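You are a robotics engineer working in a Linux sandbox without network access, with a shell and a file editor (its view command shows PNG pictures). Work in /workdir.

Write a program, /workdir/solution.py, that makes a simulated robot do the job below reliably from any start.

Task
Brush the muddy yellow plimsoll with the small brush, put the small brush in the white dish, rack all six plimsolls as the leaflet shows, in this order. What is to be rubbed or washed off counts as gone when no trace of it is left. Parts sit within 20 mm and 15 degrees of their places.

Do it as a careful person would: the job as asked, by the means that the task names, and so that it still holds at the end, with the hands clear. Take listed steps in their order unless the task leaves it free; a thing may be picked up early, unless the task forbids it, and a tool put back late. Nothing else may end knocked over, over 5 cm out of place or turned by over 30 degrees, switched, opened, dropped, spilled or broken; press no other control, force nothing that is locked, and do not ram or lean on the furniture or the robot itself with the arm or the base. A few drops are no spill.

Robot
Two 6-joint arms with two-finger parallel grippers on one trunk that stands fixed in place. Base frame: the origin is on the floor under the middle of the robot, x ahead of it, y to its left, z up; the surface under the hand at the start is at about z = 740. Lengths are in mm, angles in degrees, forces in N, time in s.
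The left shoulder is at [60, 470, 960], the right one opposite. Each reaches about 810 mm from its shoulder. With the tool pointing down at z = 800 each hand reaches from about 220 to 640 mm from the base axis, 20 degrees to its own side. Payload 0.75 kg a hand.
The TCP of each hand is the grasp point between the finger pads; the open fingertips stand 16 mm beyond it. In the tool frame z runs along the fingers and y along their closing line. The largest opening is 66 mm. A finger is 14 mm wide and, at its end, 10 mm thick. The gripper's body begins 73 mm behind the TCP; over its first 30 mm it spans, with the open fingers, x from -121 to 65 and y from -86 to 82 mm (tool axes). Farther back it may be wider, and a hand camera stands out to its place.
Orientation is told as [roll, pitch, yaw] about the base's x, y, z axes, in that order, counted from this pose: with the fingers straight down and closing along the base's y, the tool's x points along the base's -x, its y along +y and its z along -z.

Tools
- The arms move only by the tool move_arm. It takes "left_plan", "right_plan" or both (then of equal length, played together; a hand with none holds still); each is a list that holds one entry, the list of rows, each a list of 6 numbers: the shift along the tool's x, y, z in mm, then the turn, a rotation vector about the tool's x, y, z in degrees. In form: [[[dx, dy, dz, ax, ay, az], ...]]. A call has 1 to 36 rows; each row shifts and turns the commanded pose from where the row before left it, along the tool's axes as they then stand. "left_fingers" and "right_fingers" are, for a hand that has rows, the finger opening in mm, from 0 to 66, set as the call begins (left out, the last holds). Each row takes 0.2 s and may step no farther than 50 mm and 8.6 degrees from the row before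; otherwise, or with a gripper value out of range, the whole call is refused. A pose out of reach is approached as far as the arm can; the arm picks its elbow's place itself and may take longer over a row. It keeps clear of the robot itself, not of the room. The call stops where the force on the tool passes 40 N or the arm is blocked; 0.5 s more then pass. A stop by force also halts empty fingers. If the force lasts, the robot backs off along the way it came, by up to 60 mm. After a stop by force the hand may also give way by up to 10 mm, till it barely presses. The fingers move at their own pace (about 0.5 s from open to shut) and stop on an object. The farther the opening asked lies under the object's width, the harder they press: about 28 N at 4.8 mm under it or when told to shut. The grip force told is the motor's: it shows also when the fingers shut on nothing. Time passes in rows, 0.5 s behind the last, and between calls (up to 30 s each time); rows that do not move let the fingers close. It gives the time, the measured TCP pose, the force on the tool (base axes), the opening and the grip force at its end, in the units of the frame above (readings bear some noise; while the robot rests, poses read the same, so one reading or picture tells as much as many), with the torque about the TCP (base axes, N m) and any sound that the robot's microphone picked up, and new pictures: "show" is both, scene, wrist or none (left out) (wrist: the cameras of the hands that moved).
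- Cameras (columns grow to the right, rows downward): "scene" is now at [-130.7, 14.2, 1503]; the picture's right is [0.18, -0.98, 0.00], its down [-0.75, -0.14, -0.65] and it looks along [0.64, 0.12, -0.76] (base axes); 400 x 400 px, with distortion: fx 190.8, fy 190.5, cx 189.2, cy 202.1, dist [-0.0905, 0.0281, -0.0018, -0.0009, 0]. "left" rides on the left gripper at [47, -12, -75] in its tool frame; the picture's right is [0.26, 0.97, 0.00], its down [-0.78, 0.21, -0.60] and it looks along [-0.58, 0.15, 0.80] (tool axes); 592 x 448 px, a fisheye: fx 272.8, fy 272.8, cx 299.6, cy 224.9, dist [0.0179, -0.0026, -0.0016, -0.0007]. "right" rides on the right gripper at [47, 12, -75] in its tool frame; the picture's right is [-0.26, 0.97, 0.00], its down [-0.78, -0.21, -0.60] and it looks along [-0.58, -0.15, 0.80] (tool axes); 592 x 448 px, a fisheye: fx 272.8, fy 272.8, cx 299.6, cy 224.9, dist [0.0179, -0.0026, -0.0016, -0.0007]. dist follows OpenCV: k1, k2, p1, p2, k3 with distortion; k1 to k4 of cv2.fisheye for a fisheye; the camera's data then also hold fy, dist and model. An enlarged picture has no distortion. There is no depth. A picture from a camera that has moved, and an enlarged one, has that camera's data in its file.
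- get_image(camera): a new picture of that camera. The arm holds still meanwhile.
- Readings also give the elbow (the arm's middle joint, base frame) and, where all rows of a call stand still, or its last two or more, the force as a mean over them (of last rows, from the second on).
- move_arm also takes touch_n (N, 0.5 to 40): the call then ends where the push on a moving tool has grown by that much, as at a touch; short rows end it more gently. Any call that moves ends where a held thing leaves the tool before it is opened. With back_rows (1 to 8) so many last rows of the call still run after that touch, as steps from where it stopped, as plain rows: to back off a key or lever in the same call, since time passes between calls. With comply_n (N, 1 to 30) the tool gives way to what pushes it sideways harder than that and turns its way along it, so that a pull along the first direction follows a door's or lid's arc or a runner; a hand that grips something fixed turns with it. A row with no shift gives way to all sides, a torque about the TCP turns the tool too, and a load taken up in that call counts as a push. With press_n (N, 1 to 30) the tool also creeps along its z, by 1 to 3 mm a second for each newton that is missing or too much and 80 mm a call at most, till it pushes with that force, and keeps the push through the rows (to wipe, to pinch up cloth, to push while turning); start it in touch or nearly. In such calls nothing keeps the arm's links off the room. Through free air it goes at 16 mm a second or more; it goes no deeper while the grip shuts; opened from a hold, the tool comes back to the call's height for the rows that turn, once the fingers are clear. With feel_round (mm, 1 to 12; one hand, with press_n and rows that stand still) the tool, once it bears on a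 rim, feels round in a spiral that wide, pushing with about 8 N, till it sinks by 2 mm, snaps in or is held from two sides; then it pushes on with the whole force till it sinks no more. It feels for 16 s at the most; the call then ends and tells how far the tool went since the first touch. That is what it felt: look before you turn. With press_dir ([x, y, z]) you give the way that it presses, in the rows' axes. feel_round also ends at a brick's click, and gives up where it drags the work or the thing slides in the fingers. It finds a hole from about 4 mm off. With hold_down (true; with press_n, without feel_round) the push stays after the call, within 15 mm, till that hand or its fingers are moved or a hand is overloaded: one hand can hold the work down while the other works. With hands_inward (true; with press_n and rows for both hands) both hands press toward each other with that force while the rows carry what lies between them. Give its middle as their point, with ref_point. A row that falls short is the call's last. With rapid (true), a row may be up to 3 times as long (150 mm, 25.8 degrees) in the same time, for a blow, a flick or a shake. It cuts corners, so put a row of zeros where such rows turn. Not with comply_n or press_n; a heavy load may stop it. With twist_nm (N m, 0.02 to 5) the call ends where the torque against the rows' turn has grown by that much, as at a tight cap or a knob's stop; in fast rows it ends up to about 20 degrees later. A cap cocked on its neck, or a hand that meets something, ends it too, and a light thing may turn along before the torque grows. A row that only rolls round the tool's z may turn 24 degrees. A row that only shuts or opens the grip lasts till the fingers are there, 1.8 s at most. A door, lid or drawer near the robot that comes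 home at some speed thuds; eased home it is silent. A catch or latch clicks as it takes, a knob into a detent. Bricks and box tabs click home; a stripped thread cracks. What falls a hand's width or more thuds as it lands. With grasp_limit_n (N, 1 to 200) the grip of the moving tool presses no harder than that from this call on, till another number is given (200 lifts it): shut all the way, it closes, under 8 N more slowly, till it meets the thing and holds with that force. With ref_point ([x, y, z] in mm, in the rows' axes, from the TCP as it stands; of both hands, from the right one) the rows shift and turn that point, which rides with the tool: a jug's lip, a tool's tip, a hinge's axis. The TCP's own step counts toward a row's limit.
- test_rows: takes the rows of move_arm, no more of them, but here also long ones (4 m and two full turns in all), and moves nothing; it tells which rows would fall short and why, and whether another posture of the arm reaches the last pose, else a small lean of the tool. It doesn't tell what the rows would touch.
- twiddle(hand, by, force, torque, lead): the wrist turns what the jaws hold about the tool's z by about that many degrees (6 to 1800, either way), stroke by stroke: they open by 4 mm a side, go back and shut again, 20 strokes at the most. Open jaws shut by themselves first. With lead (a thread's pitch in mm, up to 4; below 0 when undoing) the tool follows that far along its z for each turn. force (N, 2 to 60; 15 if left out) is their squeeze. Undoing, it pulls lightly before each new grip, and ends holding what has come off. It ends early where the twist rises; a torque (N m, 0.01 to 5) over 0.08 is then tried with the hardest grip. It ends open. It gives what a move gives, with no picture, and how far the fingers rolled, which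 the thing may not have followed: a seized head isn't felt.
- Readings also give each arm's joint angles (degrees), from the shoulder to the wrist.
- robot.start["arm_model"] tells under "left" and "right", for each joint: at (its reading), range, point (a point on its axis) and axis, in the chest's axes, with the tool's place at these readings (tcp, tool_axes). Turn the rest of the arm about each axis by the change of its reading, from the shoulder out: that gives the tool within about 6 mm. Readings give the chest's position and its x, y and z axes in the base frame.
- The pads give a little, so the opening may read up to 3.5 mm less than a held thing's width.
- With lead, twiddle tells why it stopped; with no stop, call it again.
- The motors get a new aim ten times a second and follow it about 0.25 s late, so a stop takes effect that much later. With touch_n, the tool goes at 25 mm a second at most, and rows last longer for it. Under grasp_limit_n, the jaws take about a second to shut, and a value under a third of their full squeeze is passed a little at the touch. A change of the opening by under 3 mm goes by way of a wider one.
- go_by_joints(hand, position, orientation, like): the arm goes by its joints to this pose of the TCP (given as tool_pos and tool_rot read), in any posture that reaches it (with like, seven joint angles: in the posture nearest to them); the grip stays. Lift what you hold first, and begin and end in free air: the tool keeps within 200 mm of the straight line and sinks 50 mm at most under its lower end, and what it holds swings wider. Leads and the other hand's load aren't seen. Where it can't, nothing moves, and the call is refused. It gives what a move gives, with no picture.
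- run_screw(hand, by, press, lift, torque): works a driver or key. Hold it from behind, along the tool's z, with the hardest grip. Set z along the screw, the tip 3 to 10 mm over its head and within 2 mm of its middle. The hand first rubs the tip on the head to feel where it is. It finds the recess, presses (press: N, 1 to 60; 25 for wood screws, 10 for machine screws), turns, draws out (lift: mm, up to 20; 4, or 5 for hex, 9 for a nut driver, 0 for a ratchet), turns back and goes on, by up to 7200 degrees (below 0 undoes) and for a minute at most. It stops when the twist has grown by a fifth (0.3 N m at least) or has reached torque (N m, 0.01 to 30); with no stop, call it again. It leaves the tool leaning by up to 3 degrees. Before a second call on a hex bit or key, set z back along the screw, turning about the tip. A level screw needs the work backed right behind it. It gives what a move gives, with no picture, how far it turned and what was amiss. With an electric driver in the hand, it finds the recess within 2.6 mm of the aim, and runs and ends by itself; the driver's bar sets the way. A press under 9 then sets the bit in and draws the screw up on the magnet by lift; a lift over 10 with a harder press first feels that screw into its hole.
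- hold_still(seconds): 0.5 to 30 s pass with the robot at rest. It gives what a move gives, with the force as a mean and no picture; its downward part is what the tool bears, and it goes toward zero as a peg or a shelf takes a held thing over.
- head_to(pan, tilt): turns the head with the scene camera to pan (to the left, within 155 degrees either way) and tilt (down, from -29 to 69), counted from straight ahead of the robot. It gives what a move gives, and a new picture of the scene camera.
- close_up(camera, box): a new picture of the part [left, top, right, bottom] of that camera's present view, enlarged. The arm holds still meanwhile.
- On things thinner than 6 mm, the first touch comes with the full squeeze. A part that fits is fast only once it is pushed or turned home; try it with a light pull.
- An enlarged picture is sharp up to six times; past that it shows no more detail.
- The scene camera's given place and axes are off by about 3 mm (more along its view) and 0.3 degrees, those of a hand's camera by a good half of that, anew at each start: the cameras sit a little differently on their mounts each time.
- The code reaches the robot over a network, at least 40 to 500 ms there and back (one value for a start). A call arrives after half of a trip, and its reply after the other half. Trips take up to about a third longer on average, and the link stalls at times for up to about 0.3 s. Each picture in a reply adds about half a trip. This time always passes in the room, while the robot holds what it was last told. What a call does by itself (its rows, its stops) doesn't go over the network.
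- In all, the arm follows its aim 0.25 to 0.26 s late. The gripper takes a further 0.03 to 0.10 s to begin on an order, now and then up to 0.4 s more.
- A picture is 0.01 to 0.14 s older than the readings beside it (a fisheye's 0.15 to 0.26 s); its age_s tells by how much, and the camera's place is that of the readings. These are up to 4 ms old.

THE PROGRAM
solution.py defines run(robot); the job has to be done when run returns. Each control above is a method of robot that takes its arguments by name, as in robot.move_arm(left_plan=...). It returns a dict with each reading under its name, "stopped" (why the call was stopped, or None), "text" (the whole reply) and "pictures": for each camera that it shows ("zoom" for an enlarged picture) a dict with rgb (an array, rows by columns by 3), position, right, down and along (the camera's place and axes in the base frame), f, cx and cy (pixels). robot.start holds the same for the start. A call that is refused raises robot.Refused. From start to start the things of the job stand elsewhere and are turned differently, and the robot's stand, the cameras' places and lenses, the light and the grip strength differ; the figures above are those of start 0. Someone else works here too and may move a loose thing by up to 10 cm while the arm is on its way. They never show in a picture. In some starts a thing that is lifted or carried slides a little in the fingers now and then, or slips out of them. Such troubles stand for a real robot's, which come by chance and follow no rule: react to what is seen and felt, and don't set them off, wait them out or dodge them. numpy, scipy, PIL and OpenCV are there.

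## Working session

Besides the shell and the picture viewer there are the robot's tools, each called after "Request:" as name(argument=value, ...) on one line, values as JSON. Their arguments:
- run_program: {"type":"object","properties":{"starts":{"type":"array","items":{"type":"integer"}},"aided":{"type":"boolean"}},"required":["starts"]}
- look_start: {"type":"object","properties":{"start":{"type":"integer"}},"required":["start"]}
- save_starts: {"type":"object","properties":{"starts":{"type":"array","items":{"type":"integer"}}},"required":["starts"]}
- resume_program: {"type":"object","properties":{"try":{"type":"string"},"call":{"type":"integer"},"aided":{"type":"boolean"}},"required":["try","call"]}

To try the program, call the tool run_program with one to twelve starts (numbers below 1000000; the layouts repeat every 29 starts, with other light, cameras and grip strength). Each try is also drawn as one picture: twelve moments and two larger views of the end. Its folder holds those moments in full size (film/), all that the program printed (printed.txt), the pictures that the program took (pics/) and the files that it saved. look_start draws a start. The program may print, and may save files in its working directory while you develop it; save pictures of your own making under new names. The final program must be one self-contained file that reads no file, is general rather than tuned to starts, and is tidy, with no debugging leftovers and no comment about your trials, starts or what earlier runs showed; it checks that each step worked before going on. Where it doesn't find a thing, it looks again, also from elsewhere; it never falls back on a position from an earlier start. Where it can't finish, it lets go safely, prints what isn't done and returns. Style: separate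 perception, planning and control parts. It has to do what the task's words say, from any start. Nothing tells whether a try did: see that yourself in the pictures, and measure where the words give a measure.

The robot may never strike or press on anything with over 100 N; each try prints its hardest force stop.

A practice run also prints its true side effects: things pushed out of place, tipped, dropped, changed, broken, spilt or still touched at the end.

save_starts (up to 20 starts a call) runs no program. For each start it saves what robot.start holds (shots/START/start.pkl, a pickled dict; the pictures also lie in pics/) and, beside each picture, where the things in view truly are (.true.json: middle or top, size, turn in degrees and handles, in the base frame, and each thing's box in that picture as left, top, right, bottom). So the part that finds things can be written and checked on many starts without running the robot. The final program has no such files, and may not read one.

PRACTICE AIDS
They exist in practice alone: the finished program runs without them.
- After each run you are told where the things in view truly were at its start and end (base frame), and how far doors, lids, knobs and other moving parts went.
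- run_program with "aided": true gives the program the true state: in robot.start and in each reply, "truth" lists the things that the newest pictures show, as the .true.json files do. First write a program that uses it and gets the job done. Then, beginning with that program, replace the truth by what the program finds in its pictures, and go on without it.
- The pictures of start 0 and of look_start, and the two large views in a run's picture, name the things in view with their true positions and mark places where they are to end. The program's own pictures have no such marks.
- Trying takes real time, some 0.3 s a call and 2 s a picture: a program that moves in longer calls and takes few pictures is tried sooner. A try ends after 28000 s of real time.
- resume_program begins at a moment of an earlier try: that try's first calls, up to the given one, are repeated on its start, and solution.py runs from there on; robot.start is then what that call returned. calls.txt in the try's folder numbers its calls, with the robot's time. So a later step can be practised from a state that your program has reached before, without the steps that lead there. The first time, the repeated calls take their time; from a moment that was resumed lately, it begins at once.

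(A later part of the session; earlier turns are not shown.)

```bash
cd /workdir; cat src/p6_job.py; cat dev/debug.py; cat dev/e0.py; cat dev/build.sh; cat dev/log.sh; cat dev/sub.py
```

```text
# =============================================================================
# The job
# =============================================================================

GOALS = {"brush": [Place("dish", flat(0, 0, DISH_FLOOR, yaw)) for yaw in (0, 180)],
         **{name: [Place("rack", RACK.place_of(shoe))] for name, shoe in PLIMSOLLS.items()}}


class Job:
    def __init__(self, robot):
        self.robot, self.world = robot, World()
        self.planner = Planner(self.world)
        self.motion = Motion(robot, self.world, self.planner)
        self.lookout = Lookout(robot, self.world, self.planner, self.motion)
        self.handling = Handling(self.world, self.planner, self.motion, self.lookout)
        self.calibrated, self.muddy, self.brushing = set(), None, Brushing()

    def steps(self):
        return ([("find everything", self.take_stock), ("brush the muddy plimsoll", self.brush_shoe),
                 ("put the brush in the dish", partial(self.put_away, "brush"))]
                + [(f"rack the {colour} plimsolls", partial(self.rack_pair, colour)) for colour in COLOURS]
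                + [("see that all is in its place", self.look_over)])

    def persist(self, step, tries=8):
        """Do a step; after trouble, take stock and go on with it from how things then are."""
        for attempt in range(tries):
            try:
                if attempt:
                    self.recover()
                step()
                return True
            except (Trouble, self.robot.Refused) as trouble:
                print("trouble:", trouble)
        return False

    def recover(self):
        for hand in HANDS:
            self.planner.setbacks.append((hand, self.world.tool(hand)))
            self.handling.withdraw(hand)
        self.take_stock()

    def take_stock(self):
        """Know where everything is, and the arms' errors."""
        for hand in HANDS:
            if not self.world.held_by(hand):
                self.motion.arms[hand].opening = FULLY_OPEN
            self.motion.park(hand)
        self.lookout.survey()
        if "rack" in self.lookout.missing():
            raise Trouble("the rack was not found")
        for hand in sorted(set(HANDS) - self.calibrated):
            self.motion.park(other(hand))
            self.lookout.calibrate(hand)
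            self.calibrated.add(hand)
        if set(self.lookout.missing()) - {"leaflet"}:
            self.empty_hands()
            self.lookout.roam(HANDS)
        if self.world.ground is None:
            self.world.note_ground()

    def empty_hands(self):
        for hand in HANDS:
            self.handling.set_aside(hand)

    def make_room(self, name):
        """Push a thing, if need be, to where the fingers get round it."""
        for _ in range(10):
            if self.planner.taking(name, self.planner.options(name)).min() < 5:
                return
            push = PushPlanner(self.planner, name).plan()
            if push is None:
                return
            self.motion.park(other(push.hand))
            self.handling.push(name, push)

    def fetch(self, name, goals):
        """Get a thing into a hand that can bring it to one of the goals; returns that last leg."""
        for _ in range(4):
            self.make_room(name)
            leg = self.planner.next_leg(name, goals())
            if not np.isfinite(leg.cost):
                raise Trouble(f"no way was found to move the {name}")
            self.motion.park(other(leg.hand))
            if not self.world.held_by(leg.hand):
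                self.handling.pick(leg.hand, name, leg.grasp)
            if leg.final:
                return leg
            self.handling.place(leg.hand, name, leg.place)
        raise Trouble(f"the {name} gets no nearer to its place")

    def move(self, name, goals):
        leg = self.fetch(name, lambda: goals)
        self.handling.place(leg.hand, name, leg.place)

    def fetch_brush(self):
        """Get the brush into a hand that can brush with it, moving the shoe first if that is easier."""
        places = partial(self.planner.brushing_places, self.muddy)
        if self.world.things["brush"].hand:
            leg = self.planner.straight_leg("brush", self.planner.options("brush")[:1], 0, places(), HARDLY)
            if leg.hand:
                return leg
        self.empty_hands()
        self.make_room("brush")
        stop = self.planner.brushing_stop(self.muddy)
        if stop:
            self.move(self.muddy, [stop])
        return self.fetch("brush", places)

    def brush_shoe(self):
        """Brush the toe a few strokes at a time, and look at it after each touch."""
        brushing = self.brushing
        if self.muddy is None:
            for hand in HANDS:
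                self.motion.park(hand)
            self.muddy = self.lookout.muddy_shoe()
        while not brushing.done():
            if brushing.touches > 24:
                raise Trouble("mud still shows on the plimsoll")
            leg = self.fetch_brush()
            if brushing.mud is None:
                self.motion.travel(leg.hand, raised(self.handling.tool_for("brush", leg.place), HOVER))
                brushing.mud = self.lookout.mud(leg.hand, self.muddy)
            before = self.world.pose(self.muddy)
            self.handling.scrub(leg.hand, leg.place, brushing.depth)
            brushing.note(self.lookout.mud(leg.hand, self.muddy), toe_shift(before, self.world.pose(self.muddy)))

    def in_place(self, name):
        misses = [gap(goal.where(self.world), self.world.pose(name)) for goal in GOALS[name]]
        return not self.world.things[name].hand and any(far < 12 and turned < 10 for far, turned in misses)

    def put_away(self, name):
        if not self.in_place(name):
            self.move(name, GOALS[name])
        if not self.in_place(name):
            raise Trouble(f"the {name} has not stayed in its place")

    def rack_pair(self, colour):
        """Rack the two shoes of a colour: first one that is held, else the one nearer to its place."""
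        def way(name):
            far = gap(GOALS[name][0].where(self.world), self.world.pose(name))[0]
            return 0 if self.world.things[name].hand else far

        for name in sorted((name for name, shoe in PLIMSOLLS.items() if shoe.colour == colour), key=way):
            self.put_away(name)

    def look_over(self):
        """With the hands clear, see that everything is in its place, and put back what isn't."""
        for _ in range(3):
            self.take_stock()
            astray = sorted((name for name in GOALS if not self.in_place(name)),
                            key=lambda name: not self.world.things[name].hand)
            if not astray:
                return
            for name in astray:
                self.put_away(name)
        raise Trouble("things do not stay in their places")

    def give_up(self):
        """Set down whatever is held, and take the hands out of the way."""
        for hand in HANDS:
            self.persist(partial(self.handling.set_aside, hand), 2)
            self.persist(partial(self.motion.park, hand), 2)


def run(robot):
    job = Job(robot)
    steps = job.steps()
    for done, (title, step) in enumerate(steps):
        if not job.persist(step):
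            job.give_up()
            print("Not done:", "; ".join(title for title, _ in steps[done:]))
            return
    print("The job is done.")

# ---- development only
import pickle, time
def overlay(world, view, scale=2, names=None):
    im = cv2.resize(view.rgb, None, fx=scale, fy=scale)
    m = cv2.resize(view.covered, None, fx=scale, fy=scale) > 0.5
    im[m] = im[m] * 0.7 + np.array([0, 0, 60])
    for name in names or world.things:
        local = world.seen_from(view, [name], world.values)[0]
        for tint, p, o, a in world.things[name].shape.edges(inverse(local)[:3, 3]):
            q = carry(local, p)
            for uv in view.pixels(q[unit(q)[:, 2] > 0.2]):
                cv2.circle(im, tuple(np.clip(np.round((uv + .5) * scale - .5), -999, 9999).astype(int)), 1, (0, 255, 0), -1)
    return im

np.set_printoptions(precision=1, suppress=True, linewidth=200)
class Spy:
    """Wraps the robot: logs calls."""
    def __init__(self, robot):
        self.robot, self.start, self.Refused, self.log, self.truth = robot, robot.start, robot.Refused, [], {}
    def __getattr__(self, name):
        def call(**k):
            r = getattr(self.robot, name)(**k)
            self.n = len(self.log) + 1
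            self.log.append((name, k, r))
            for t in r.get('truth', []) or []:
                if 'centre' in t: self.truth[t['name'].replace('muddy', 'left')] = t
            if name == 'move_arm':
                h = 'left' if 'left_plan' in k else 'right'
                print(f"  #{self.n} t{r['t']:.0f} {h} rows {len(k[h+'_plan'][0])} pos {r[h+'_tool_pos']} F {r[h+'_ft_force']} w {r[h+'_gripper_width']} g {r[h+'_grasp_force']}", r['stopped'] or '', *[l for l in r['text'].splitlines() if 'sound' in l or 'reach' in l])
            return r
        return call
def dump(world, view, tag):
    state = dict(values=world.values, spread=world.spread, slots=world.slots, things={n: (t.anchor, t.hand) for n, t in world.things.items()},
                 stances={h: s.__dict__ for h, s in world.stances.items()})
    if view is not None:
        state['view'] = {k: v for k, v in view.__dict__.items() if k not in ('tints', 'rgb', 'covered', 'stances')}
        state['view_stances'] = {h: s.__dict__ for h, s in view.stances.items()}
        state['rgb'] = cv2.imencode('.jpg', view.rgb, [cv2.IMWRITE_JPEG_QUALITY, 97])[1]
        state['covered'] = cv2.imencode('.png', view.covered.astype(np.uint8))[1]
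    pickle.dump(state, open(tag + '.pkl', 'wb'))
_obs = World.observe
_count = [0]
def _observe(self, view, *a, **k):
    fit = _obs(self, view, *a, **k)
    _count[0] += 1
    print(f"  obs {_count[0]} {view.camera}", ' '.join(f"{''.join(w[0] for w in n.split()) if ' ' in n else n}:{a}/{b}" for n, (a, b) in fit.counts.items() if b > 10),
          *[f"grip {step_between(t.anchor, self.grip(n))}" for n, t in self.things.items() if t.hand])
    cv2.imwrite(f'obs{_count[0]:03d}.jpg', overlay(self, view, 1)[:, :, ::-1])
    dump(self, view, f'obs{_count[0]:03d}')
    return fit
World.observe = _observe
_follow = Motion.follow
def _fo(self, hand, path, *a, **k):
    _follow(self, hand, path, *a, **k)
    s = self.world.stances[hand]; arm = self.arms[hand]
    with np.printoptions(precision=2):
        print('     miss', (tool_at(hand, s.joints) - tool_at(hand, path[-1]))[:3, 3].round(1), 'q', s.joints.round(), 'run', arm.run.round(1), 'lag', arm.aimed - s.joints)
Motion.follow = _fo
LAGS = []
_learn = Arm.learn
def _le(self, stance):
    LAGS.append((self.hand, stance.joints, self.run.copy(), self.aimed - stance.joints, self.opening)); pickle.dump(LAGS, open('lags.pkl', 'wb'))
    _learn(self, stance)
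Arm.learn = _le
def rectify(world, view, name, scale=8):
    """The toe of a shoe seen from straight above."""
    shape = world.things[name].shape
    P = shape.surface(8, 14, 200, 200)[0].reshape(-1, 3)
    from scipy.interpolate import griddata
    xs, ys = np.meshgrid(np.arange(20, 78, 1 / scale), np.arange(29, -29, -1 / scale))
    z = griddata(P[::7, :2], P[::7, 2], (xs, ys), fill_value=12)
    return sample(view.rgb, view.pixels(carry(world.seen_from(view, [name], world.values)[0], np.stack([xs, ys, z], -1))))

def short(n): return ''.join(w[0] for w in n.split()) if ' ' in n else n
def desc(p): return f"({p[0,3]:.0f},{p[1,3]:.0f},{p[2,3]-740:.0f} y{yaw_of(p):.0f} t{tilt_of(p):.0f})"
def wrap(cls, name, before=None, after=None):
    orig = getattr(cls, name)
    def f(self, *a, **k):
        t0 = time.process_time()
        if before: before(self, *a, **k)
        r = orig(self, *a, **k)
        if after: after(self, r, time.process_time() - t0, *a, **k)
        return r
    setattr(cls, name, f)
wrap(Planner, 'next_leg', after=lambda s, l, t, n, g: print(f"LEG {short(n)} from {desc(s.world.pose(n))} {l.hand} cost {l.cost:.1f} final {l.final} to {desc(l.place.where(s.world))} grasp x {l.grasp[0,3]:.0f} axis {l.grasp[:3,2]} [{t:.0f}s]"))
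wrap(PushPlanner, 'plan', after=lambda s, p, t: print("PUSH", p and f"{p.hand} open {p.opening} {p.start[:3,3]} -> {p.end[:3,3]} axis {p.start[:3,2].round(2)} from {desc(s.chart.frame @ flat(0,0,0,np.degrees(s.state[2])))} expect {desc(p.outcome)} [{t:.0f}s]"))
wrap(Handling, 'push', after=lambda s, r, t, n, p: print("PUSHED to", n in s.world.things and desc(s.world.pose(n))))
wrap(Handling, 'place', after=lambda s, r, t, h, n, p: print("PLACED", short(n), step_between(p.where(s.world), s.world.pose(n))))
wrap(Job, 'take_stock', after=lambda s, r, t: print("STOCK", *[short(n) + desc(s.world.pose(n)) for n in s.world.things]))
_toes = []
def _mud(s, r, t, v, n):
    print(f"MUD {r:.2f} {short(n)} {v.camera} at {desc(s.pose(n))}")
    _toes.append(rectify(s, v, n)); cv2.imwrite('toe.png', np.hstack(_toes)[:, :, ::-1])
wrap(World, 'mud', after=_mud)
def _srch(s, r, t, v, n, *a):
    _count[1] += 1
    print(f"  search {_count[1]} {v.camera} {short(n)}", desc(s.pose(n)) if r else 'none', f'[{t:.1f}s]')
    if not r: dump(s, v, f'srch{_count[1]:03d}')
_count.append(0)
wrap(World, 'search', after=_srch)
wrap(World, 'search_near', after=lambda s, r, t, v, n, l: print(f"NEAR obs{_count[0]} {short(n)} least {l:.2f} {r} {desc(s.pose(n))} [{t:.1f}s]"))
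_run = run
def run(robot):
    t0 = time.process_time()
    _run(Spy(robot))
    print('CPU', time.process_time() - t0)
wrap(Planner, 'brushing_stop', after=lambda s, r, t, n: print("STOP", r and desc(r.where(s.world)), f'[{t:.0f}s]'))
wrap(Handling, 'scrub', before=lambda s, h, p, d: print(f"SCRUB {h} depth {d} bearing {yaw_of(p.pose):.0f} contact {p.contact} hold {inverse(s.world.grip('brush'))[0,3]:.0f}"))

#!/bin/bash
cd /workdir; cat src/p*.py > dev/lib.py
if [ -n "$1" ]; then cat dev/lib.py dev/debug.py "$1" > solution.py; else cp dev/lib.py solution.py; fi
python3 -m py_compile solution.py
#!/bin/bash
for d in /workdir/runs/$1*; do echo "== $d"; grep -vE "^  (#|obs|   miss|search [0-9]+ scene)" $d/printed.txt | cut -c1-${2:-200}; done
def sub(path, old, new, count=1):
    s = open(path).read()
    assert s.count(old) >= 1, (path, old)
    open(path, 'w').write(s.replace(old, new) if count == 0 else s.replace(old, new, count))
g='src/p1_geometry.py'; sh='src/p2_shapes.py'; w='src/p3_perception.py'; p='src/p4a_planning.py'; b='src/p4b_pushing.py'; c='src/p5_control.py'; j='src/p6_job.py'
```

```bash
cd /workdir; ./dev/log.sh 023 170; cat dev/t22.py; cat dev/harness.py; cat dev/slips.py
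```

```text
== /workdir/runs/023_start12
STOCK rack(476,55,-0 y0 t0) leaflet(635,120,0 y4 t0) dish(528,-406,-0 y-24 t0) lrp(292,-260,-0 y1 t0) rrp(294,224,0 y-169 t0) lyp(298,30,0 y180 t0) ryp(315,124,0 y-169 t0
MUD 4.23 lyp scene at (298,30,0 y179 t0)
MUD 0.40 ryp scene at (315,124,0 y-168 t0)
STOP (300,0,0 y22 t0) [23s]
LEG lyp from (298,30,0 y179 t0) left cost 0.2 final True to (300,0,0 y22 t0) grasp x -25 axis [ 0.  0. -1.] [0s]
PLACED lyp [ 0.2 -0.8  1.  -0.  -0.5  0.3]
LEG brush from (543,-243,0 y-32 t0) right cost 13.0 final True to (349,31,30 y-95 t11) grasp x 30 axis [-0.2  0.  -1. ] [11s]
trouble: the right arm stopped: stopped in row 10 (right hand): the held thing left the tool; the commanded pose is now the measured one
the brush has slipped out of the right hand
STOCK rack(476,55,-0 y0 t0) leaflet(634,120,0 y3 t0) dish(528,-407,-0 y-24 t0) lrp(292,-260,-0 y1 t0) rrp(294,225,-0 y-169 t0) lyp(301,-1,1 y23 t1) ryp(315,124,1 y-168 t0
STOP None [14s]
LEG brush from (552,-265,-0 y-30 t0) right cost 12.3 final True to (349,19,30 y-95 t10) grasp x 15 axis [-0.2  0.  -1. ] [10s]
MUD 4.30 lyp right at (301,-1,1 y23 t1)
SCRUB right depth 3.5 bearing -118 contact 0.0 hold 13
MUD 2.97 lyp right at (301,-0,1 y23 t1)
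PLACED brush [ 2.1 -0.5 -0.1  0.  -0.   0. ]
STOP None [14s]
LEG brush from (277,-176,-0 y-0 t0) right cost 13.1 final True to (350,31,29 y-95 t10) grasp x 30 axis [-0.2  0.  -1. ] [10s]
SCRUB right depth 3.5 bearing -118 contact 12.0 hold 31
MUD 2.33 lyp right at (301,0,0 y23 t1)
SCRUB right depth 3.5 bearing -118 contact 12.0 hold 32
MUD 2.27 lyp right at (301,-0,1 y23 t1)
SCRUB right depth 5.0 bearing -118 contact 12.0 hold 32
MUD 2.88 lyp right at (301,-0,1 y23 t1)
SCRUB right depth 6.5 bearing -118 contact 12.0 hold 31
MUD 1.75 lyp right at (301,-1,1 y23 t1)
SCRUB right depth 6.5 bearing -118 contact 12.0 hold 30
MUD 1.03 lyp right at (300,-1,1 y22 t0)
SCRUB right depth 6.5 bearing -118 contact 12.0 hold 30
MUD 1.38 lyp right at (300,-2,1 y22 t0)
SCRUB right depth 8.0 bearing -118 contact 12.0 hold 30
MUD 1.07 lyp right at (300,-2,1 y22 t0)
NEAR obs68 brush least 0.62 False (278,-174,73 y22 t0) [1.1s]
NEAR obs69 brush least 0.80 True (270,-176,27 y22 t4) [1.1s]
PLACED brush [ 5.8  0.4 -0.8 -0.   0.4 -2.9]
STOP None [16s]
LEG brush from (280,-173,-1 y20 t0) right cost 13.9 final True to (349,29,29 y-95 t11) grasp x 30 axis [-0.2  0.  -1. ] [12s]
SCRUB right depth 9.5 bearing -118 contact 12.0 hold 32
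MUD 0.93 lyp right at (297,-6,1 y19 t1)
SCRUB right depth 9.5 bearing -118 contact 24.0 hold 34
MUD 0.76 lyp right at (297,-7,1 y18 t0)
SCRUB right depth 9.5 bearing -104 contact 24.0 hold 34
MUD 0.99 lyp right at (296,-8,1 y18 t0)
LEG brush from (270,32,106 y-86 t10) right cost 0.0 final True to (528,-408,4 y-24 t1) grasp x 33 axis [-0.3 -0.  -1. ] [0s]
PLACED brush [-0.   0.3 -2.5 -0.7 -0.1  0.9]
LEG rrp from (293,224,-0 y-169 t0) left cost 0.2 final True to (474,184,64 y0 t0) grasp x -38 axis [-0.  0. -1.] [0s]
PLACED rrp [ 1.6 -0.7 -1.5 -0.1  0.1  0.2]
LEG lrp from (291,-260,-0 y1 t0) right cost 8.4 final False to (275,-200,0 y-90 t0) grasp x -25 axis [ 0.  0. -1.] [11s]
NEAR obs95 lrp least 0.80 True (291,-257,71 y0 t3) [1.1s]
PLACED lrp [-1.5 -1.2  0.7 -0.1 -0.1  0.2]
LEG lrp from (274,-198,1 y-90 t0) left cost 2.9 final True to (474,257,64 y0 t0) grasp x -38 axis [ 0.5  0.  -0.9] [0s]
PLACED lrp [-2.4 -2.5 -1.6 -0.2  0.5 -2. ]
LEG ryp from (313,125,1 y-169 t0) left cost 4.7 final False to (275,125,0 y90 t0) grasp x -25 axis [ 0.  0. -1.] [6s]
NEAR obs109 ryp least 0.68 True (275,125,63 y93 t1) [1.0s]
PLACED ryp [-2.  -0.4  1.2  0.  -0.2  0.2]
LEG ryp from (275,123,1 y90 t0) left cost 0.9 final True to (476,19,63 y0 t0) grasp x -38 axis [ 0.2  0.  -1. ] [0s]
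PLACED ryp [ 0.5  0.2 -1.5 -0.1  0.2 -0.2]
LEG lyp from (295,-7,1 y17 t0) left cost 1.0 final True to (475,92,63 y0 t0) grasp x -25 axis [ 0.  0. -1.] [0s]
PLACED lyp [-0.1  0.8 -0.4 -0.1  0.2  1. ]
LEG lbp from (287,-80,-0 y-169 t0) right cost 0.2 final True to (476,-73,63 y0 t0) grasp x -38 axis [-0.  0. -1.] [0s]
PLACED lbp [-0.3  1.6  1.  -0.2  0.3  0. ]
LEG rbp from (319,430,-0 y-24 t0) left cost 4.1 final False to (275,-0,0 y-135 t0) grasp x -38 axis [ 0.  0. -1.] [7s]
NEAR obs133 rbp least 0.62 True (309,432,41 y-23 t12) [1.2s]
NEAR obs135 rbp least 0.62 False (275,-1,69 y-135 t0) [1.2s]
trouble: the right blue plimsoll can't be made out in the left hand
trouble: the left arm stopped: stopped in row 15 (left hand): the held thing left the tool; the commanded pose is now the measured one
the right blue plimsoll has slipped out of the left hand
  search 14 left rbp none [1.7s]
  search 15 left rbp none [0.6s]
  search 16 left rbp (473,-71,63 y-6 t0) [3.8s]
STOCK rack(476,56,0 y0 t0) leaflet(630,119,0 y5 t0) dish(529,-407,0 y-24 t1) lrp(473,253,62 y-2 t0) rrp(478,182,62 y0 t0) lyp(477,93,62 y1 t0) ryp(478,19,62 y-0 t1) lbp(4
LEG rbp from (473,-71,63 y-6 t0) right cost 2.4 final True to (477,-146,63 y0 t0) grasp x -38 axis [-0.  0. -1.] [0s]
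NEAR obs146 rbp least 0.80 False (476,-72,63 y-2 t0) [1.2s]
NEAR obs147 rbp least 0.78 False (476,-72,63 y-2 t0) [1.1s]
trouble: the right blue plimsoll can't be lifted from where it is
trouble: the right blue plimsoll can't be lifted from where it is
trouble: the right blue plimsoll can't be lifted from where it is
trouble: the right blue plimsoll can't be lifted from where it is
trouble: the right blue plimsoll can't be lifted from where it is
trouble: the right blue plimsoll can't be lifted from where it is
NEAR obs148 rbp least 0.71 False (273,-4,66 y-115 t1) [1.2s]
NEAR obs149 rbp least 0.73 False (276,-1,32 y-113 t0) [1.1s]
NEAR obs150 rbp least 0.80 False (279,-1,2 y-108 t0) [1.1s]
PLACED rbp [-0.   4.3  2.2 -0.  -0.2  4.3]
Not done: rack the blue plimsolls; see that all is in its place
CPU 484.36497028599996
== /workdir/runs/023_start4
STOCK rack(527,198,0 y0 t0) leaflet(660,276,0 y0 t0) dish(566,-252,0 y-19 t0) lrp(330,-68,0 y0 t0) rrp(359,387,0 y162 t0) lyp(340,181,0 y177 t0) ryp(334,261,0 y-178 t0) l
MUD 4.50 lyp scene at (340,181,0 y177 t0)
MUD 0.55 ryp scene at (334,261,0 y-178 t0)
STOP (325,150,0 y-0 t0) [12s]
LEG lyp from (340,181,0 y177 t0) left cost 0.4 final True to (325,150,0 y-0 t0) grasp x -25 axis [ 0.  0. -1.] [0s]
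PLACED lyp [ 1.1 -1.1  1.3  0.  -0.3  0.1]
LEG brush from (479,-107,-0 y-25 t0) right cost 12.1 final False to (300,-150,-0 y-45 t0) grasp x 40 axis [-0.  0. -1.] [11s]
trouble: the right arm stopped: stopped in row 10 (right hand): the held thing left the tool; the commanded pose is now the measured one
the brush has slipped out of the right hand
STOCK rack(527,198,0 y0 t0) leaflet(660,276,0 y1 t0) dish(566,-252,0 y-19 t0) lrp(330,-68,0 y0 t0) rrp(358,387,0 y162 t0) lyp(327,149,1 y0 t1) ryp(334,261,0 y-178 t0) lbp
STOP None [11s]
LEG brush from (481,-113,-0 y-25 t0) right cost 11.7 final False to (300,-150,0 y-45 t0) grasp x 30 axis [-0.  0. -1.] [12s]
PLACED brush [-4.  -1.5 -0.9  0.  -0.1  0.7]
LEG brush from (296,-148,-1 y-44 t0) left cost 4.0 final True to (379,161,30 y-90 t10) grasp x 15 axis [ 0.5  0.  -0.9] [0s]
MUD 5.85 lyp left at (327,149,1 y0 t1)
SCRUB left depth 3.5 bearing -90 contact 12.0 hold 15
MUD 3.44 lyp left at (326,150,1 y0 t1)
SCRUB left depth 3.5 bearing -90 contact 12.0 hold 16
MUD 0.52 lyp left at (327,150,1 y-0 t1)
SCRUB left depth 3.5 bearing -90 contact 12.0 hold 16
MUD 0.53 lyp left at (327,150,1 y-0 t1)
SCRUB left depth 3.5 bearing -90 contact 12.0 hold 15
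MUD 0.51 lyp left at (327,150,1 y-0 t1)
Traceback (most recent call last):
  File "solution.py", line 2155, in run
    _run(Spy(robot))
    ~~~~^^^^^^^^^^^^
  File "solution.py", line 2045, in run
    if not job.persist(step):
           ~~~~~~~~~~~^^^^^^
  File "solution.py", line 1906, in persist
    step()
    ~~~~^^
  File "solution.py", line 2009, in put_away
    self.move(name, GOALS[name])
    ~~~~~~~~~^^^^^^^^^^^^^^^^^^^
  File "solution.py", line 1968, in move
    leg = self.fetch(name, lambda: goals)
  File "solution.py", line 1956, in fetch
    leg = self.planner.next_leg(name, goals())
  File "solution.py", line 2132, in f
    if after: after(self, r, time.process_time() - t0, *a, **k)
              ~~~~~^^^^^^^^^^^^^^^^^^^^^^^^^^^^^^^^^^^^^^^^^^^^
  File "solution.py", line 2135, in <lambda>
    wrap(Planner, 'next_leg', after=lambda s, l, t, n, g: print(f"LEG {short(n)} from {desc(s.world.pose(n))} {l.hand} cost {l.cost:.1f} final {l.final} to {desc(l.place.
                                                                                                                                                                  ^^^^^^^^
AttributeError: 'NoneType' object has no attribute 'where'
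exec(open('/workdir/dev/harness.py').read())
import re,os
def measures(w,v,name):
    shoe=w.things[name].shape
    x, y = np.meshgrid(np.arange(52, 72, 0.25), np.arange(-22, 22, 0.25))
    points = np.stack([x, y, griddata(shoe.toe[:, :2], shoe.toe[:, Z], (x, y), fill_value=13)], -1)
    toe = sample(v.rgb, v.pixels(carry(w.seen_from(v, [name], w.values)[0], points)))
    L=np.log(cv2.GaussianBlur(toe.astype(np.float32), (0, 0), 2.5) + 4)
    cap = (x > 58) & (np.hypot(x - 54, y + 3 * shoe.side) < 13)
    out=[w.mud(v,name)]
    X_,Y_=x[cap]-60,y[cap]
    for A in (np.c_[X_*0+1,X_,Y_],np.c_[X_*0+1,X_,Y_,X_**2,X_*Y_,Y_**2]):
        for ch in (L[...,1],L[...,0]-L[...,1],L[...,0]-L[...,2]):
            z=ch[cap];out.append(1000*np.std(z-A@np.linalg.lstsq(A,z,rcond=None)[0]))
    eye=inverse(w.seen_from(v,[name],w.values)[0])[:3,3]
    return np.array(out),unit(eye-(60,0,25))
for d in sorted(glob.glob('/workdir/runs/0[12]*')):
    run,start=int(d.split('/')[-1][:3]),int(d.split('start')[1])
    if run<18 or not os.path.exists(d+'/printed.txt'): continue
    last=None
    for l in open(d+'/printed.txt'):
        m=re.match(r'  obs (\d+)',l)
        if m: last=int(m[1])
        if l.startswith('MUD'):
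            w,v=load(run,last,start);n='right yellow plimsoll' if 'ryp' in l else 'left yellow plimsoll'
            o,e=measures(w,v,n);print(run,start,v.camera[0],o,e.round(2))
import sys,time,pickle,json; sys.path.insert(0,'/workdir/dev')
exec(open('/workdir/dev/lib.py').read())
np.set_printoptions(precision=1,suppress=True,linewidth=190)
LAY=pickle.load(open('/workdir/dev/layouts.pkl','rb'))
def stance(hand,tool,opening=66):
    s=Stance.__new__(Stance);s.tool=tool;s.joints=joints_for(hand,tool);s.opening=opening;s.remainder=np.eye(4);return s
def make(s):
    w=World();w.stances={h:stance(h,PARKED[h]) for h in HANDS}
    for n,p in LAY[s].items():
        if n=='leaflet': p=p.copy();p[0,3]=max(p[0,3],LAY[s]['rack'][0,3]+92)
        w.put(n,SHAPES[n],p,w.FOUND)
    w.note_ground()
    return w,Planner(w)

import glob
def rundir(run, start=None):
    return sorted(glob.glob(f'/workdir/runs/{run:03d}_start{"*" if start is None else start}'))[0]
def load(run, tag, start=None):
    st=pickle.load(open(f"{rundir(run,start)}/{tag if isinstance(tag,str) else 'obs%03d'%tag}.pkl",'rb'))
    def S(d):
        s=Stance.__new__(Stance);s.__dict__.update(d);return s
    w=World();w.values,w.spread,w.slots=st['values'],st['spread'],st['slots']
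    w.things={n:Thing(n,SHAPES[n],a,h) for n,(a,h) in st['things'].items()}
    w.stances={h:S(d) for h,d in st['stances'].items()}
    v=None
    if 'view' in st:
        v=View.__new__(View);v.__dict__.update(st['view']);v.stances={h:S(d) for h,d in st['view_stances'].items()}
        v.rgb=cv2.imdecode(st['rgb'],1);v.covered=cv2.imdecode(st['covered'],0).astype(np.float32);v.tints=tints_of(v.rgb)
    return w,v
def overlay(world, view, scale=2, names=None):
    im = cv2.resize(view.rgb, None, fx=scale, fy=scale)
    for name in names or world.things:
        local = world.seen_from(view, [name], world.values)[0]
        for tint, p, o, a in world.things[name].shape.edges(inverse(local)[:3, 3]):
            q = carry(local, p)
            for uv in view.pixels(q[unit(q)[:, 2] > 0.2]):
                cv2.circle(im, tuple(np.clip(np.round((uv + .5) * scale - .5), -999, 9999).astype(int)), 1, (0, 255, 0), -1)
    return im
def save(name,rgb): cv2.imwrite('/workdir/dev/'+name+'.png',np.ascontiguousarray(rgb[:,:,::-1]))
def tile(ims,n):
    H=max(i.shape[0] for i in ims);W=max(i.shape[1] for i in ims)
    ims=[np.pad(i,((0,H-i.shape[0]),(0,W-i.shape[1]),(0,0))) for i in ims]
    while len(ims)%n: ims.append(np.zeros_like(ims[0]))
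    return np.vstack([np.hstack(ims[i:i+n]) for i in range(0,len(ims),n)])
import re,glob,sys
for d in sorted(sum((glob.glob(f'/workdir/runs/{a}*') for a in sys.argv[1:]),[])):
    last={};what='';print('==',d.split('/')[-1]);picks=0
    for l in open(d+'/printed.txt'):
        if l.startswith('LEG'): what=' '.join(l.split()[1:2])+' '+l[l.index('grasp'):].strip() if 'grasp' in l else l.strip()
        m=re.match(r'  #(\d+) t(\d+) (\w+) rows (\d+) pos \[(.*?)\].* w ([\d.]+) g ([\d.]+)(.*)',l)
        if m:
            h,wd,g=m[3],float(m[6]),float(m[7])
            if g>10 and h in last and abs(last[h][0]-wd)>.8: print(f'  pick {picks} call {m[1]} ({int(m[1])-last[h][1]} after grip) {h} {what}: {last[h][0]} -> {wd} z {m[5].split(",")[2]}',m[8][:20])
            if g>10:
                if h not in last: picks+=1
                last[h]=wd,last.get(h,(0,int(m[1])))[1]
            else: last.pop(h,None)
        m=re.search(r'obs (\d+) .* grip \[(.*)\]',l)
        if m:
            v=[float(x) for x in m[2].split()]
            if max(map(abs,v))>6 and not flag: print('    obs',m[1],'grip',v,what[:6])
            flag=max(map(abs,v))>6
        elif l.startswith('LEG'): flag=False
        if l.startswith('NEAR') and 'True' in l: print('   ',l.strip())
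    print('  picks',picks)
```

```bash
cd /workdir; ls runs/023_start4 | grep -v obs | head -30; head -c 3000 runs/023_start4/calls.txt; cat dev/t10.py; cat dev/t12.py; cat dev/t7.py
```

```text
calls.txt
film.png
lags.pkl
printed.txt
solution.py
srch004.pkl
srch009.pkl
toe.png
1 0.9 s go_by_joints
2 2.0 s go_by_joints
3 6.5 s move_arm
4 12.0 s move_arm
5 12.3 s close_up
6 17.1 s close_up
7 19.5 s close_up
8 21.4 s close_up
9 26.0 s close_up
10 31.1 s close_up
11 32.9 s close_up
12 37.9 s close_up
13 46.0 s move_arm
14 47.0 s move_arm
15 52.3 s move_arm
16 53.4 s move_arm
17 58.9 s move_arm
18 59.9 s move_arm
19 64.6 s move_arm
20 70.1 s move_arm
21 71.2 s move_arm
22 76.6 s move_arm
23 77.7 s move_arm
24 83.5 s move_arm
25 84.5 s move_arm
26 91.0 s move_arm
27 91.3 s close_up
28 92.8 s close_up
29 113.8 s move_arm
30 114.9 s move_arm
31 118.1 s move_arm
32 119.1 s move_arm
33 122.4 s move_arm
34 124.3 s move_arm
35 127.2 s move_arm
36 128.2 s move_arm
37 136.1 s move_arm
38 137.1 s move_arm
39 140.7 s move_arm
40 141.8 s move_arm
41 144.8 s move_arm
42 146.8 s move_arm
43 149.1 s move_arm
44 152.3 s move_arm
45 153.3 s move_arm
46 171.1 s move_arm
47 177.2 s move_arm
48 178.2 s move_arm
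49 181.4 s move_arm
50 183.2 s move_arm
51 184.2 s move_arm
52 187.8 s move_arm
53 189.8 s move_arm
54 191.7 s move_arm
55 194.6 s move_arm
56 200.8 s move_arm
57 201.1 s close_up
58 201.9 s close_up
59 202.9 s close_up
60 203.9 s close_up
61 204.9 s close_up
62 206.0 s close_up
63 207.0 s close_up
64 208.0 s close_up
65 209.0 s close_up
66 240.1 s move_arm
67 241.1 s move_arm
68 244.5 s move_arm
69 246.3 s move_arm
70 247.4 s move_arm
71 250.6 s move_arm
72 252.4 s move_arm
73 254.3 s move_arm
74 257.6 s move_arm
75 258.6 s move_arm
76 262.5 s move_arm
77 263.5 s move_arm
78 266.9 s move_arm
79 268.7 s move_arm
80 269.8 s move_arm
81 272.9 s move_arm
82 274.7 s move_arm
83 277.0 s move_arm
84 279.2 s move_arm
85 282.4 s move_arm
86 283.4 s move_arm
87 290.6 s move_arm
88 298.4 s move_arm
89 299.4 s move_arm
90 302.8 s move_arm
91 304.7 s move_arm
92 305.8 s move_arm
93 308.8 s move_arm
94 310.7 s move_arm
95 313.4 s move_arm
96 316.2 s move_arm
97 317.3 s move_arm
98 322.2 s move_arm
99 326.6 s move_arm
100 327.6 s move_arm
101 329.0 s close_up
102 333.1 s move_arm
103 334.2 s move_arm
104 337.4 s move_arm
105 339.8 s move_arm
106 346.7 s move_arm
107 349.4 s move_arm
108 354.1 s move_arm
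109 355.1 s move_arm
110 356.5 s close_up
111 360.8 s move_arm
112 361.8 s move_arm
113 365.1 s move_arm
114 367.5 s move_arm
115 374.0 s move_arm
116 376.7 s move_arm
117 381.2 s move_arm
118 382.3 s move_arm
119 383.7 s close_up
120 388.0 s move_arm
121 389.1 s move_arm
122 392.5 s move_arm
123 395.0 s move_arm
124 401.5 s move_arm
125 404.2 s move_arm
126 408.7 s move_arm
127 409.7 s move_arm
128 411.2 s close_up
129 415.6 s move_arm
130 416.6 s move_arm
131 420.0 s move_arm
132 422.4 s move_arm
133 429.1 s move_arm
134 431.8 s move_arm
135 436.4 s move_arm
136 437.4 s move_arm
137 438.9 s close_up
exec(open('/workdir/dev/harness.py').read())
def draw(w,name,p,pose0):
    S=1.6;c=pose0[:2,3]
    im=np.full((400,440,3),255,np.uint8)
    def px(q): return np.c_[220-(q[:,1]-c[1])*S,200-(q[:,0]-c[0])*S].astype(np.int32)
    for n in w.things:
        for q,so in w.solids([n]): cv2.polylines(im,[cv2.convexHull(px(carry(q,so.corners)))],True,(200,100,0) if n==name else (90,90,90),1)
    if p:
        for so in w.things[name].shape.solids: cv2.polylines(im,[cv2.convexHull(px(carry(p.outcome,so.corners)))],True,(0,160,0),1)
        for t,col in ((p.start,(0,0,255)),(p.end,(255,0,255))):
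            for f in np.split(carry(t,finger_points(p.opening)),2):
                for h,th in ((31,2),(64,1)):
                    if (f[:,2]<740+h).sum()>2: cv2.polylines(im,[cv2.convexHull(px(f[f[:,2]<740+h]))],True,col,th)
    return im
ims=[]
for a in sys.argv[1:]:
    s=int(a.rstrip('ybm'))
    name={'y':'right yellow plimsoll','b':'right blue plimsoll','m':'left yellow plimsoll'}.get(a[-1],'brush')
    w,pl=make(s);pose0=w.pose(name)
    for k in range(6):
        c=pl.taking(name,pl.options(name)).min()
        print(s,k,'taking',c)
        if c<3: break
        t0=time.time();pp=PushPlanner(pl,name);t1=time.time();p=pp.plan();print('  times',t1-t0,time.time()-t1,len(pp.attitudes))
        im=draw(w,name,p,pose0);cv2.putText(im,f'{a} {k} '+(f'{p.hand} o{p.opening} z{(p.start[:3,2]).round(2)}' if p else ''),(3,14),0,.45,(0,0,0));ims.append(im)
        if not p: break
        w.put(name,SHAPES[name],p.outcome,w.FOUND)
save('m',tile(ims,4))
exec(open('/workdir/dev/harness.py').read())
M='left yellow plimsoll'
def d(q): return f"({q[0,3]:.0f},{q[1,3]:.0f},{q[2,3]-740:.0f},{yaw_of(q):.0f})"
def room(w,pl,name,log):
    for k in range(6):
        t0=time.time()
        c=pl.taking(name,pl.options(name)).min()
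        if c<5: return
        p=PushPlanner(pl,name).plan()
        log.append(f'PUSH({name},{c:.1f},{time.time()-t0:.0f}s)')
        if not p: return
        w.put(name,SHAPES[name],p.outcome,w.FOUND)
def bring(w,pl,name,goals,log):
    for k in range(4):
        room(w,pl,name,log)
        t0=time.time()
        g=goals()
        if not g: log.append('NOGOAL');return
        leg=pl.next_leg(name,g)
        q=leg.place.where(w);br=leg.place.contact is not None
        log.append(f"{''.join(x[0] for x in name.split())}:{leg.hand[0]}{leg.cost:.1f}"+('' if leg.final else "@"+d(q))+(f'[{time.time()-t0:.0f}s]' if time.time()-t0>3 else '')+(f' x{leg.grasp[0,3]:.0f} c{leg.place.contact:.0f} b{yaw_of(leg.place.pose):.0f} n{len(g)}' if br else ''))
        if not np.isfinite(leg.cost): log.append('FAIL');return
        if br: return leg
        w.put(name,SHAPES[name],q,w.FOUND)
        if leg.final: return leg
    log.append('FAIL')
import builtins;_p=print
def print(*a,**k): pass
for s in map(int,sys.argv[1:]):
    w,pl=make(s);log=[]
    room(w,pl,'brush',log)
    t0=time.time();stop=pl.brushing_stop(M)
    log.append(f"{d(w.pose(M))}STOP{d(stop.where(w)) if stop else '-'}[{time.time()-t0:.0f}s]")
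    if stop: bring(w,pl,M,lambda:[stop],log)
    leg=bring(w,pl,'brush',lambda:pl.brushing_places(M),log)
    if leg: w.put('brush',BRUSH,inverse(leg.grasp),w.IN_HAND,leg.hand)
    bring(w,pl,'brush',lambda:[Place('dish',flat(0,0,DISH_FLOOR,a)) for a in (0,180)],log)
    for n,sh in sorted(PLIMSOLLS.items(),key=lambda i:(COLOURS.index(i[1].colour),gap(w.pose('rack')@RACK.place_of(i[1]),w.pose(i[0]))[0])): bring(w,pl,n,lambda:[Place('rack',RACK.place_of(sh))],log)
    _p(s,*log,flush=True)
exec(open('/workdir/dev/harness.py').read())
S=0.42
ims=[]
for s in range(29):
    w,pl=make(s)
    im=np.full((330,460,3),255,np.uint8)
    def px(p): return np.c_[(650-p[:,1])*S,(830-p[:,0])*S].astype(np.int32)
    for n,t in w.things.items():
        col={'red':(220,0,0),'yellow':(200,170,0),'blue':(0,0,220)}.get(getattr(t.shape,'colour',None),(90,90,90))
        if n=='brush': col=(200,100,0)
        for p,so in w.solids([n]):
            h=cv2.convexHull(px(carry(p,so.corners)))
            if n=='brush' or n=='left yellow plimsoll': cv2.fillConvexPoly(im,h,col)
            else: cv2.polylines(im,[h],True,col,1)
        if n in PLIMSOLLS: cv2.circle(im,tuple(px(carry(w.pose(n),[[60,0,0]]))[0]),3,(0,0,0),-1)
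    for h in HANDS: cv2.circle(im,tuple(px(SHOULDER[h][None,:3,3])[0]),4,(0,0,0),-1)
    b=inverse(w.pose('rack'))@w.pose('brush')
    cv2.putText(im,f"{s} {b[0,3]:.0f},{b[1,3]:.0f} y{yaw_of(b):.0f} rack yaw {yaw_of(w.pose('rack')):.0f}",(3,14),0,.5,(0,0,0))
    ims.append(im)
ims+= [ims[0]*0]*1
cv2.imwrite('dev/m.png',np.vstack([np.hstack(ims[i:i+4]) for i in range(0,16,4)])[:,:,::-1])
ims+= [ims[0]*0]*2
cv2.imwrite('dev/m2.png',np.vstack([np.hstack(ims[i:i+4]) for i in range(16,32,4)])[:,:,::-1])
```

```bash
cd /workdir; export OMP_NUM_THREADS=1; ./dev/build.sh dev/e0.py; python dev/t7.py
```

```text
(no output)
```

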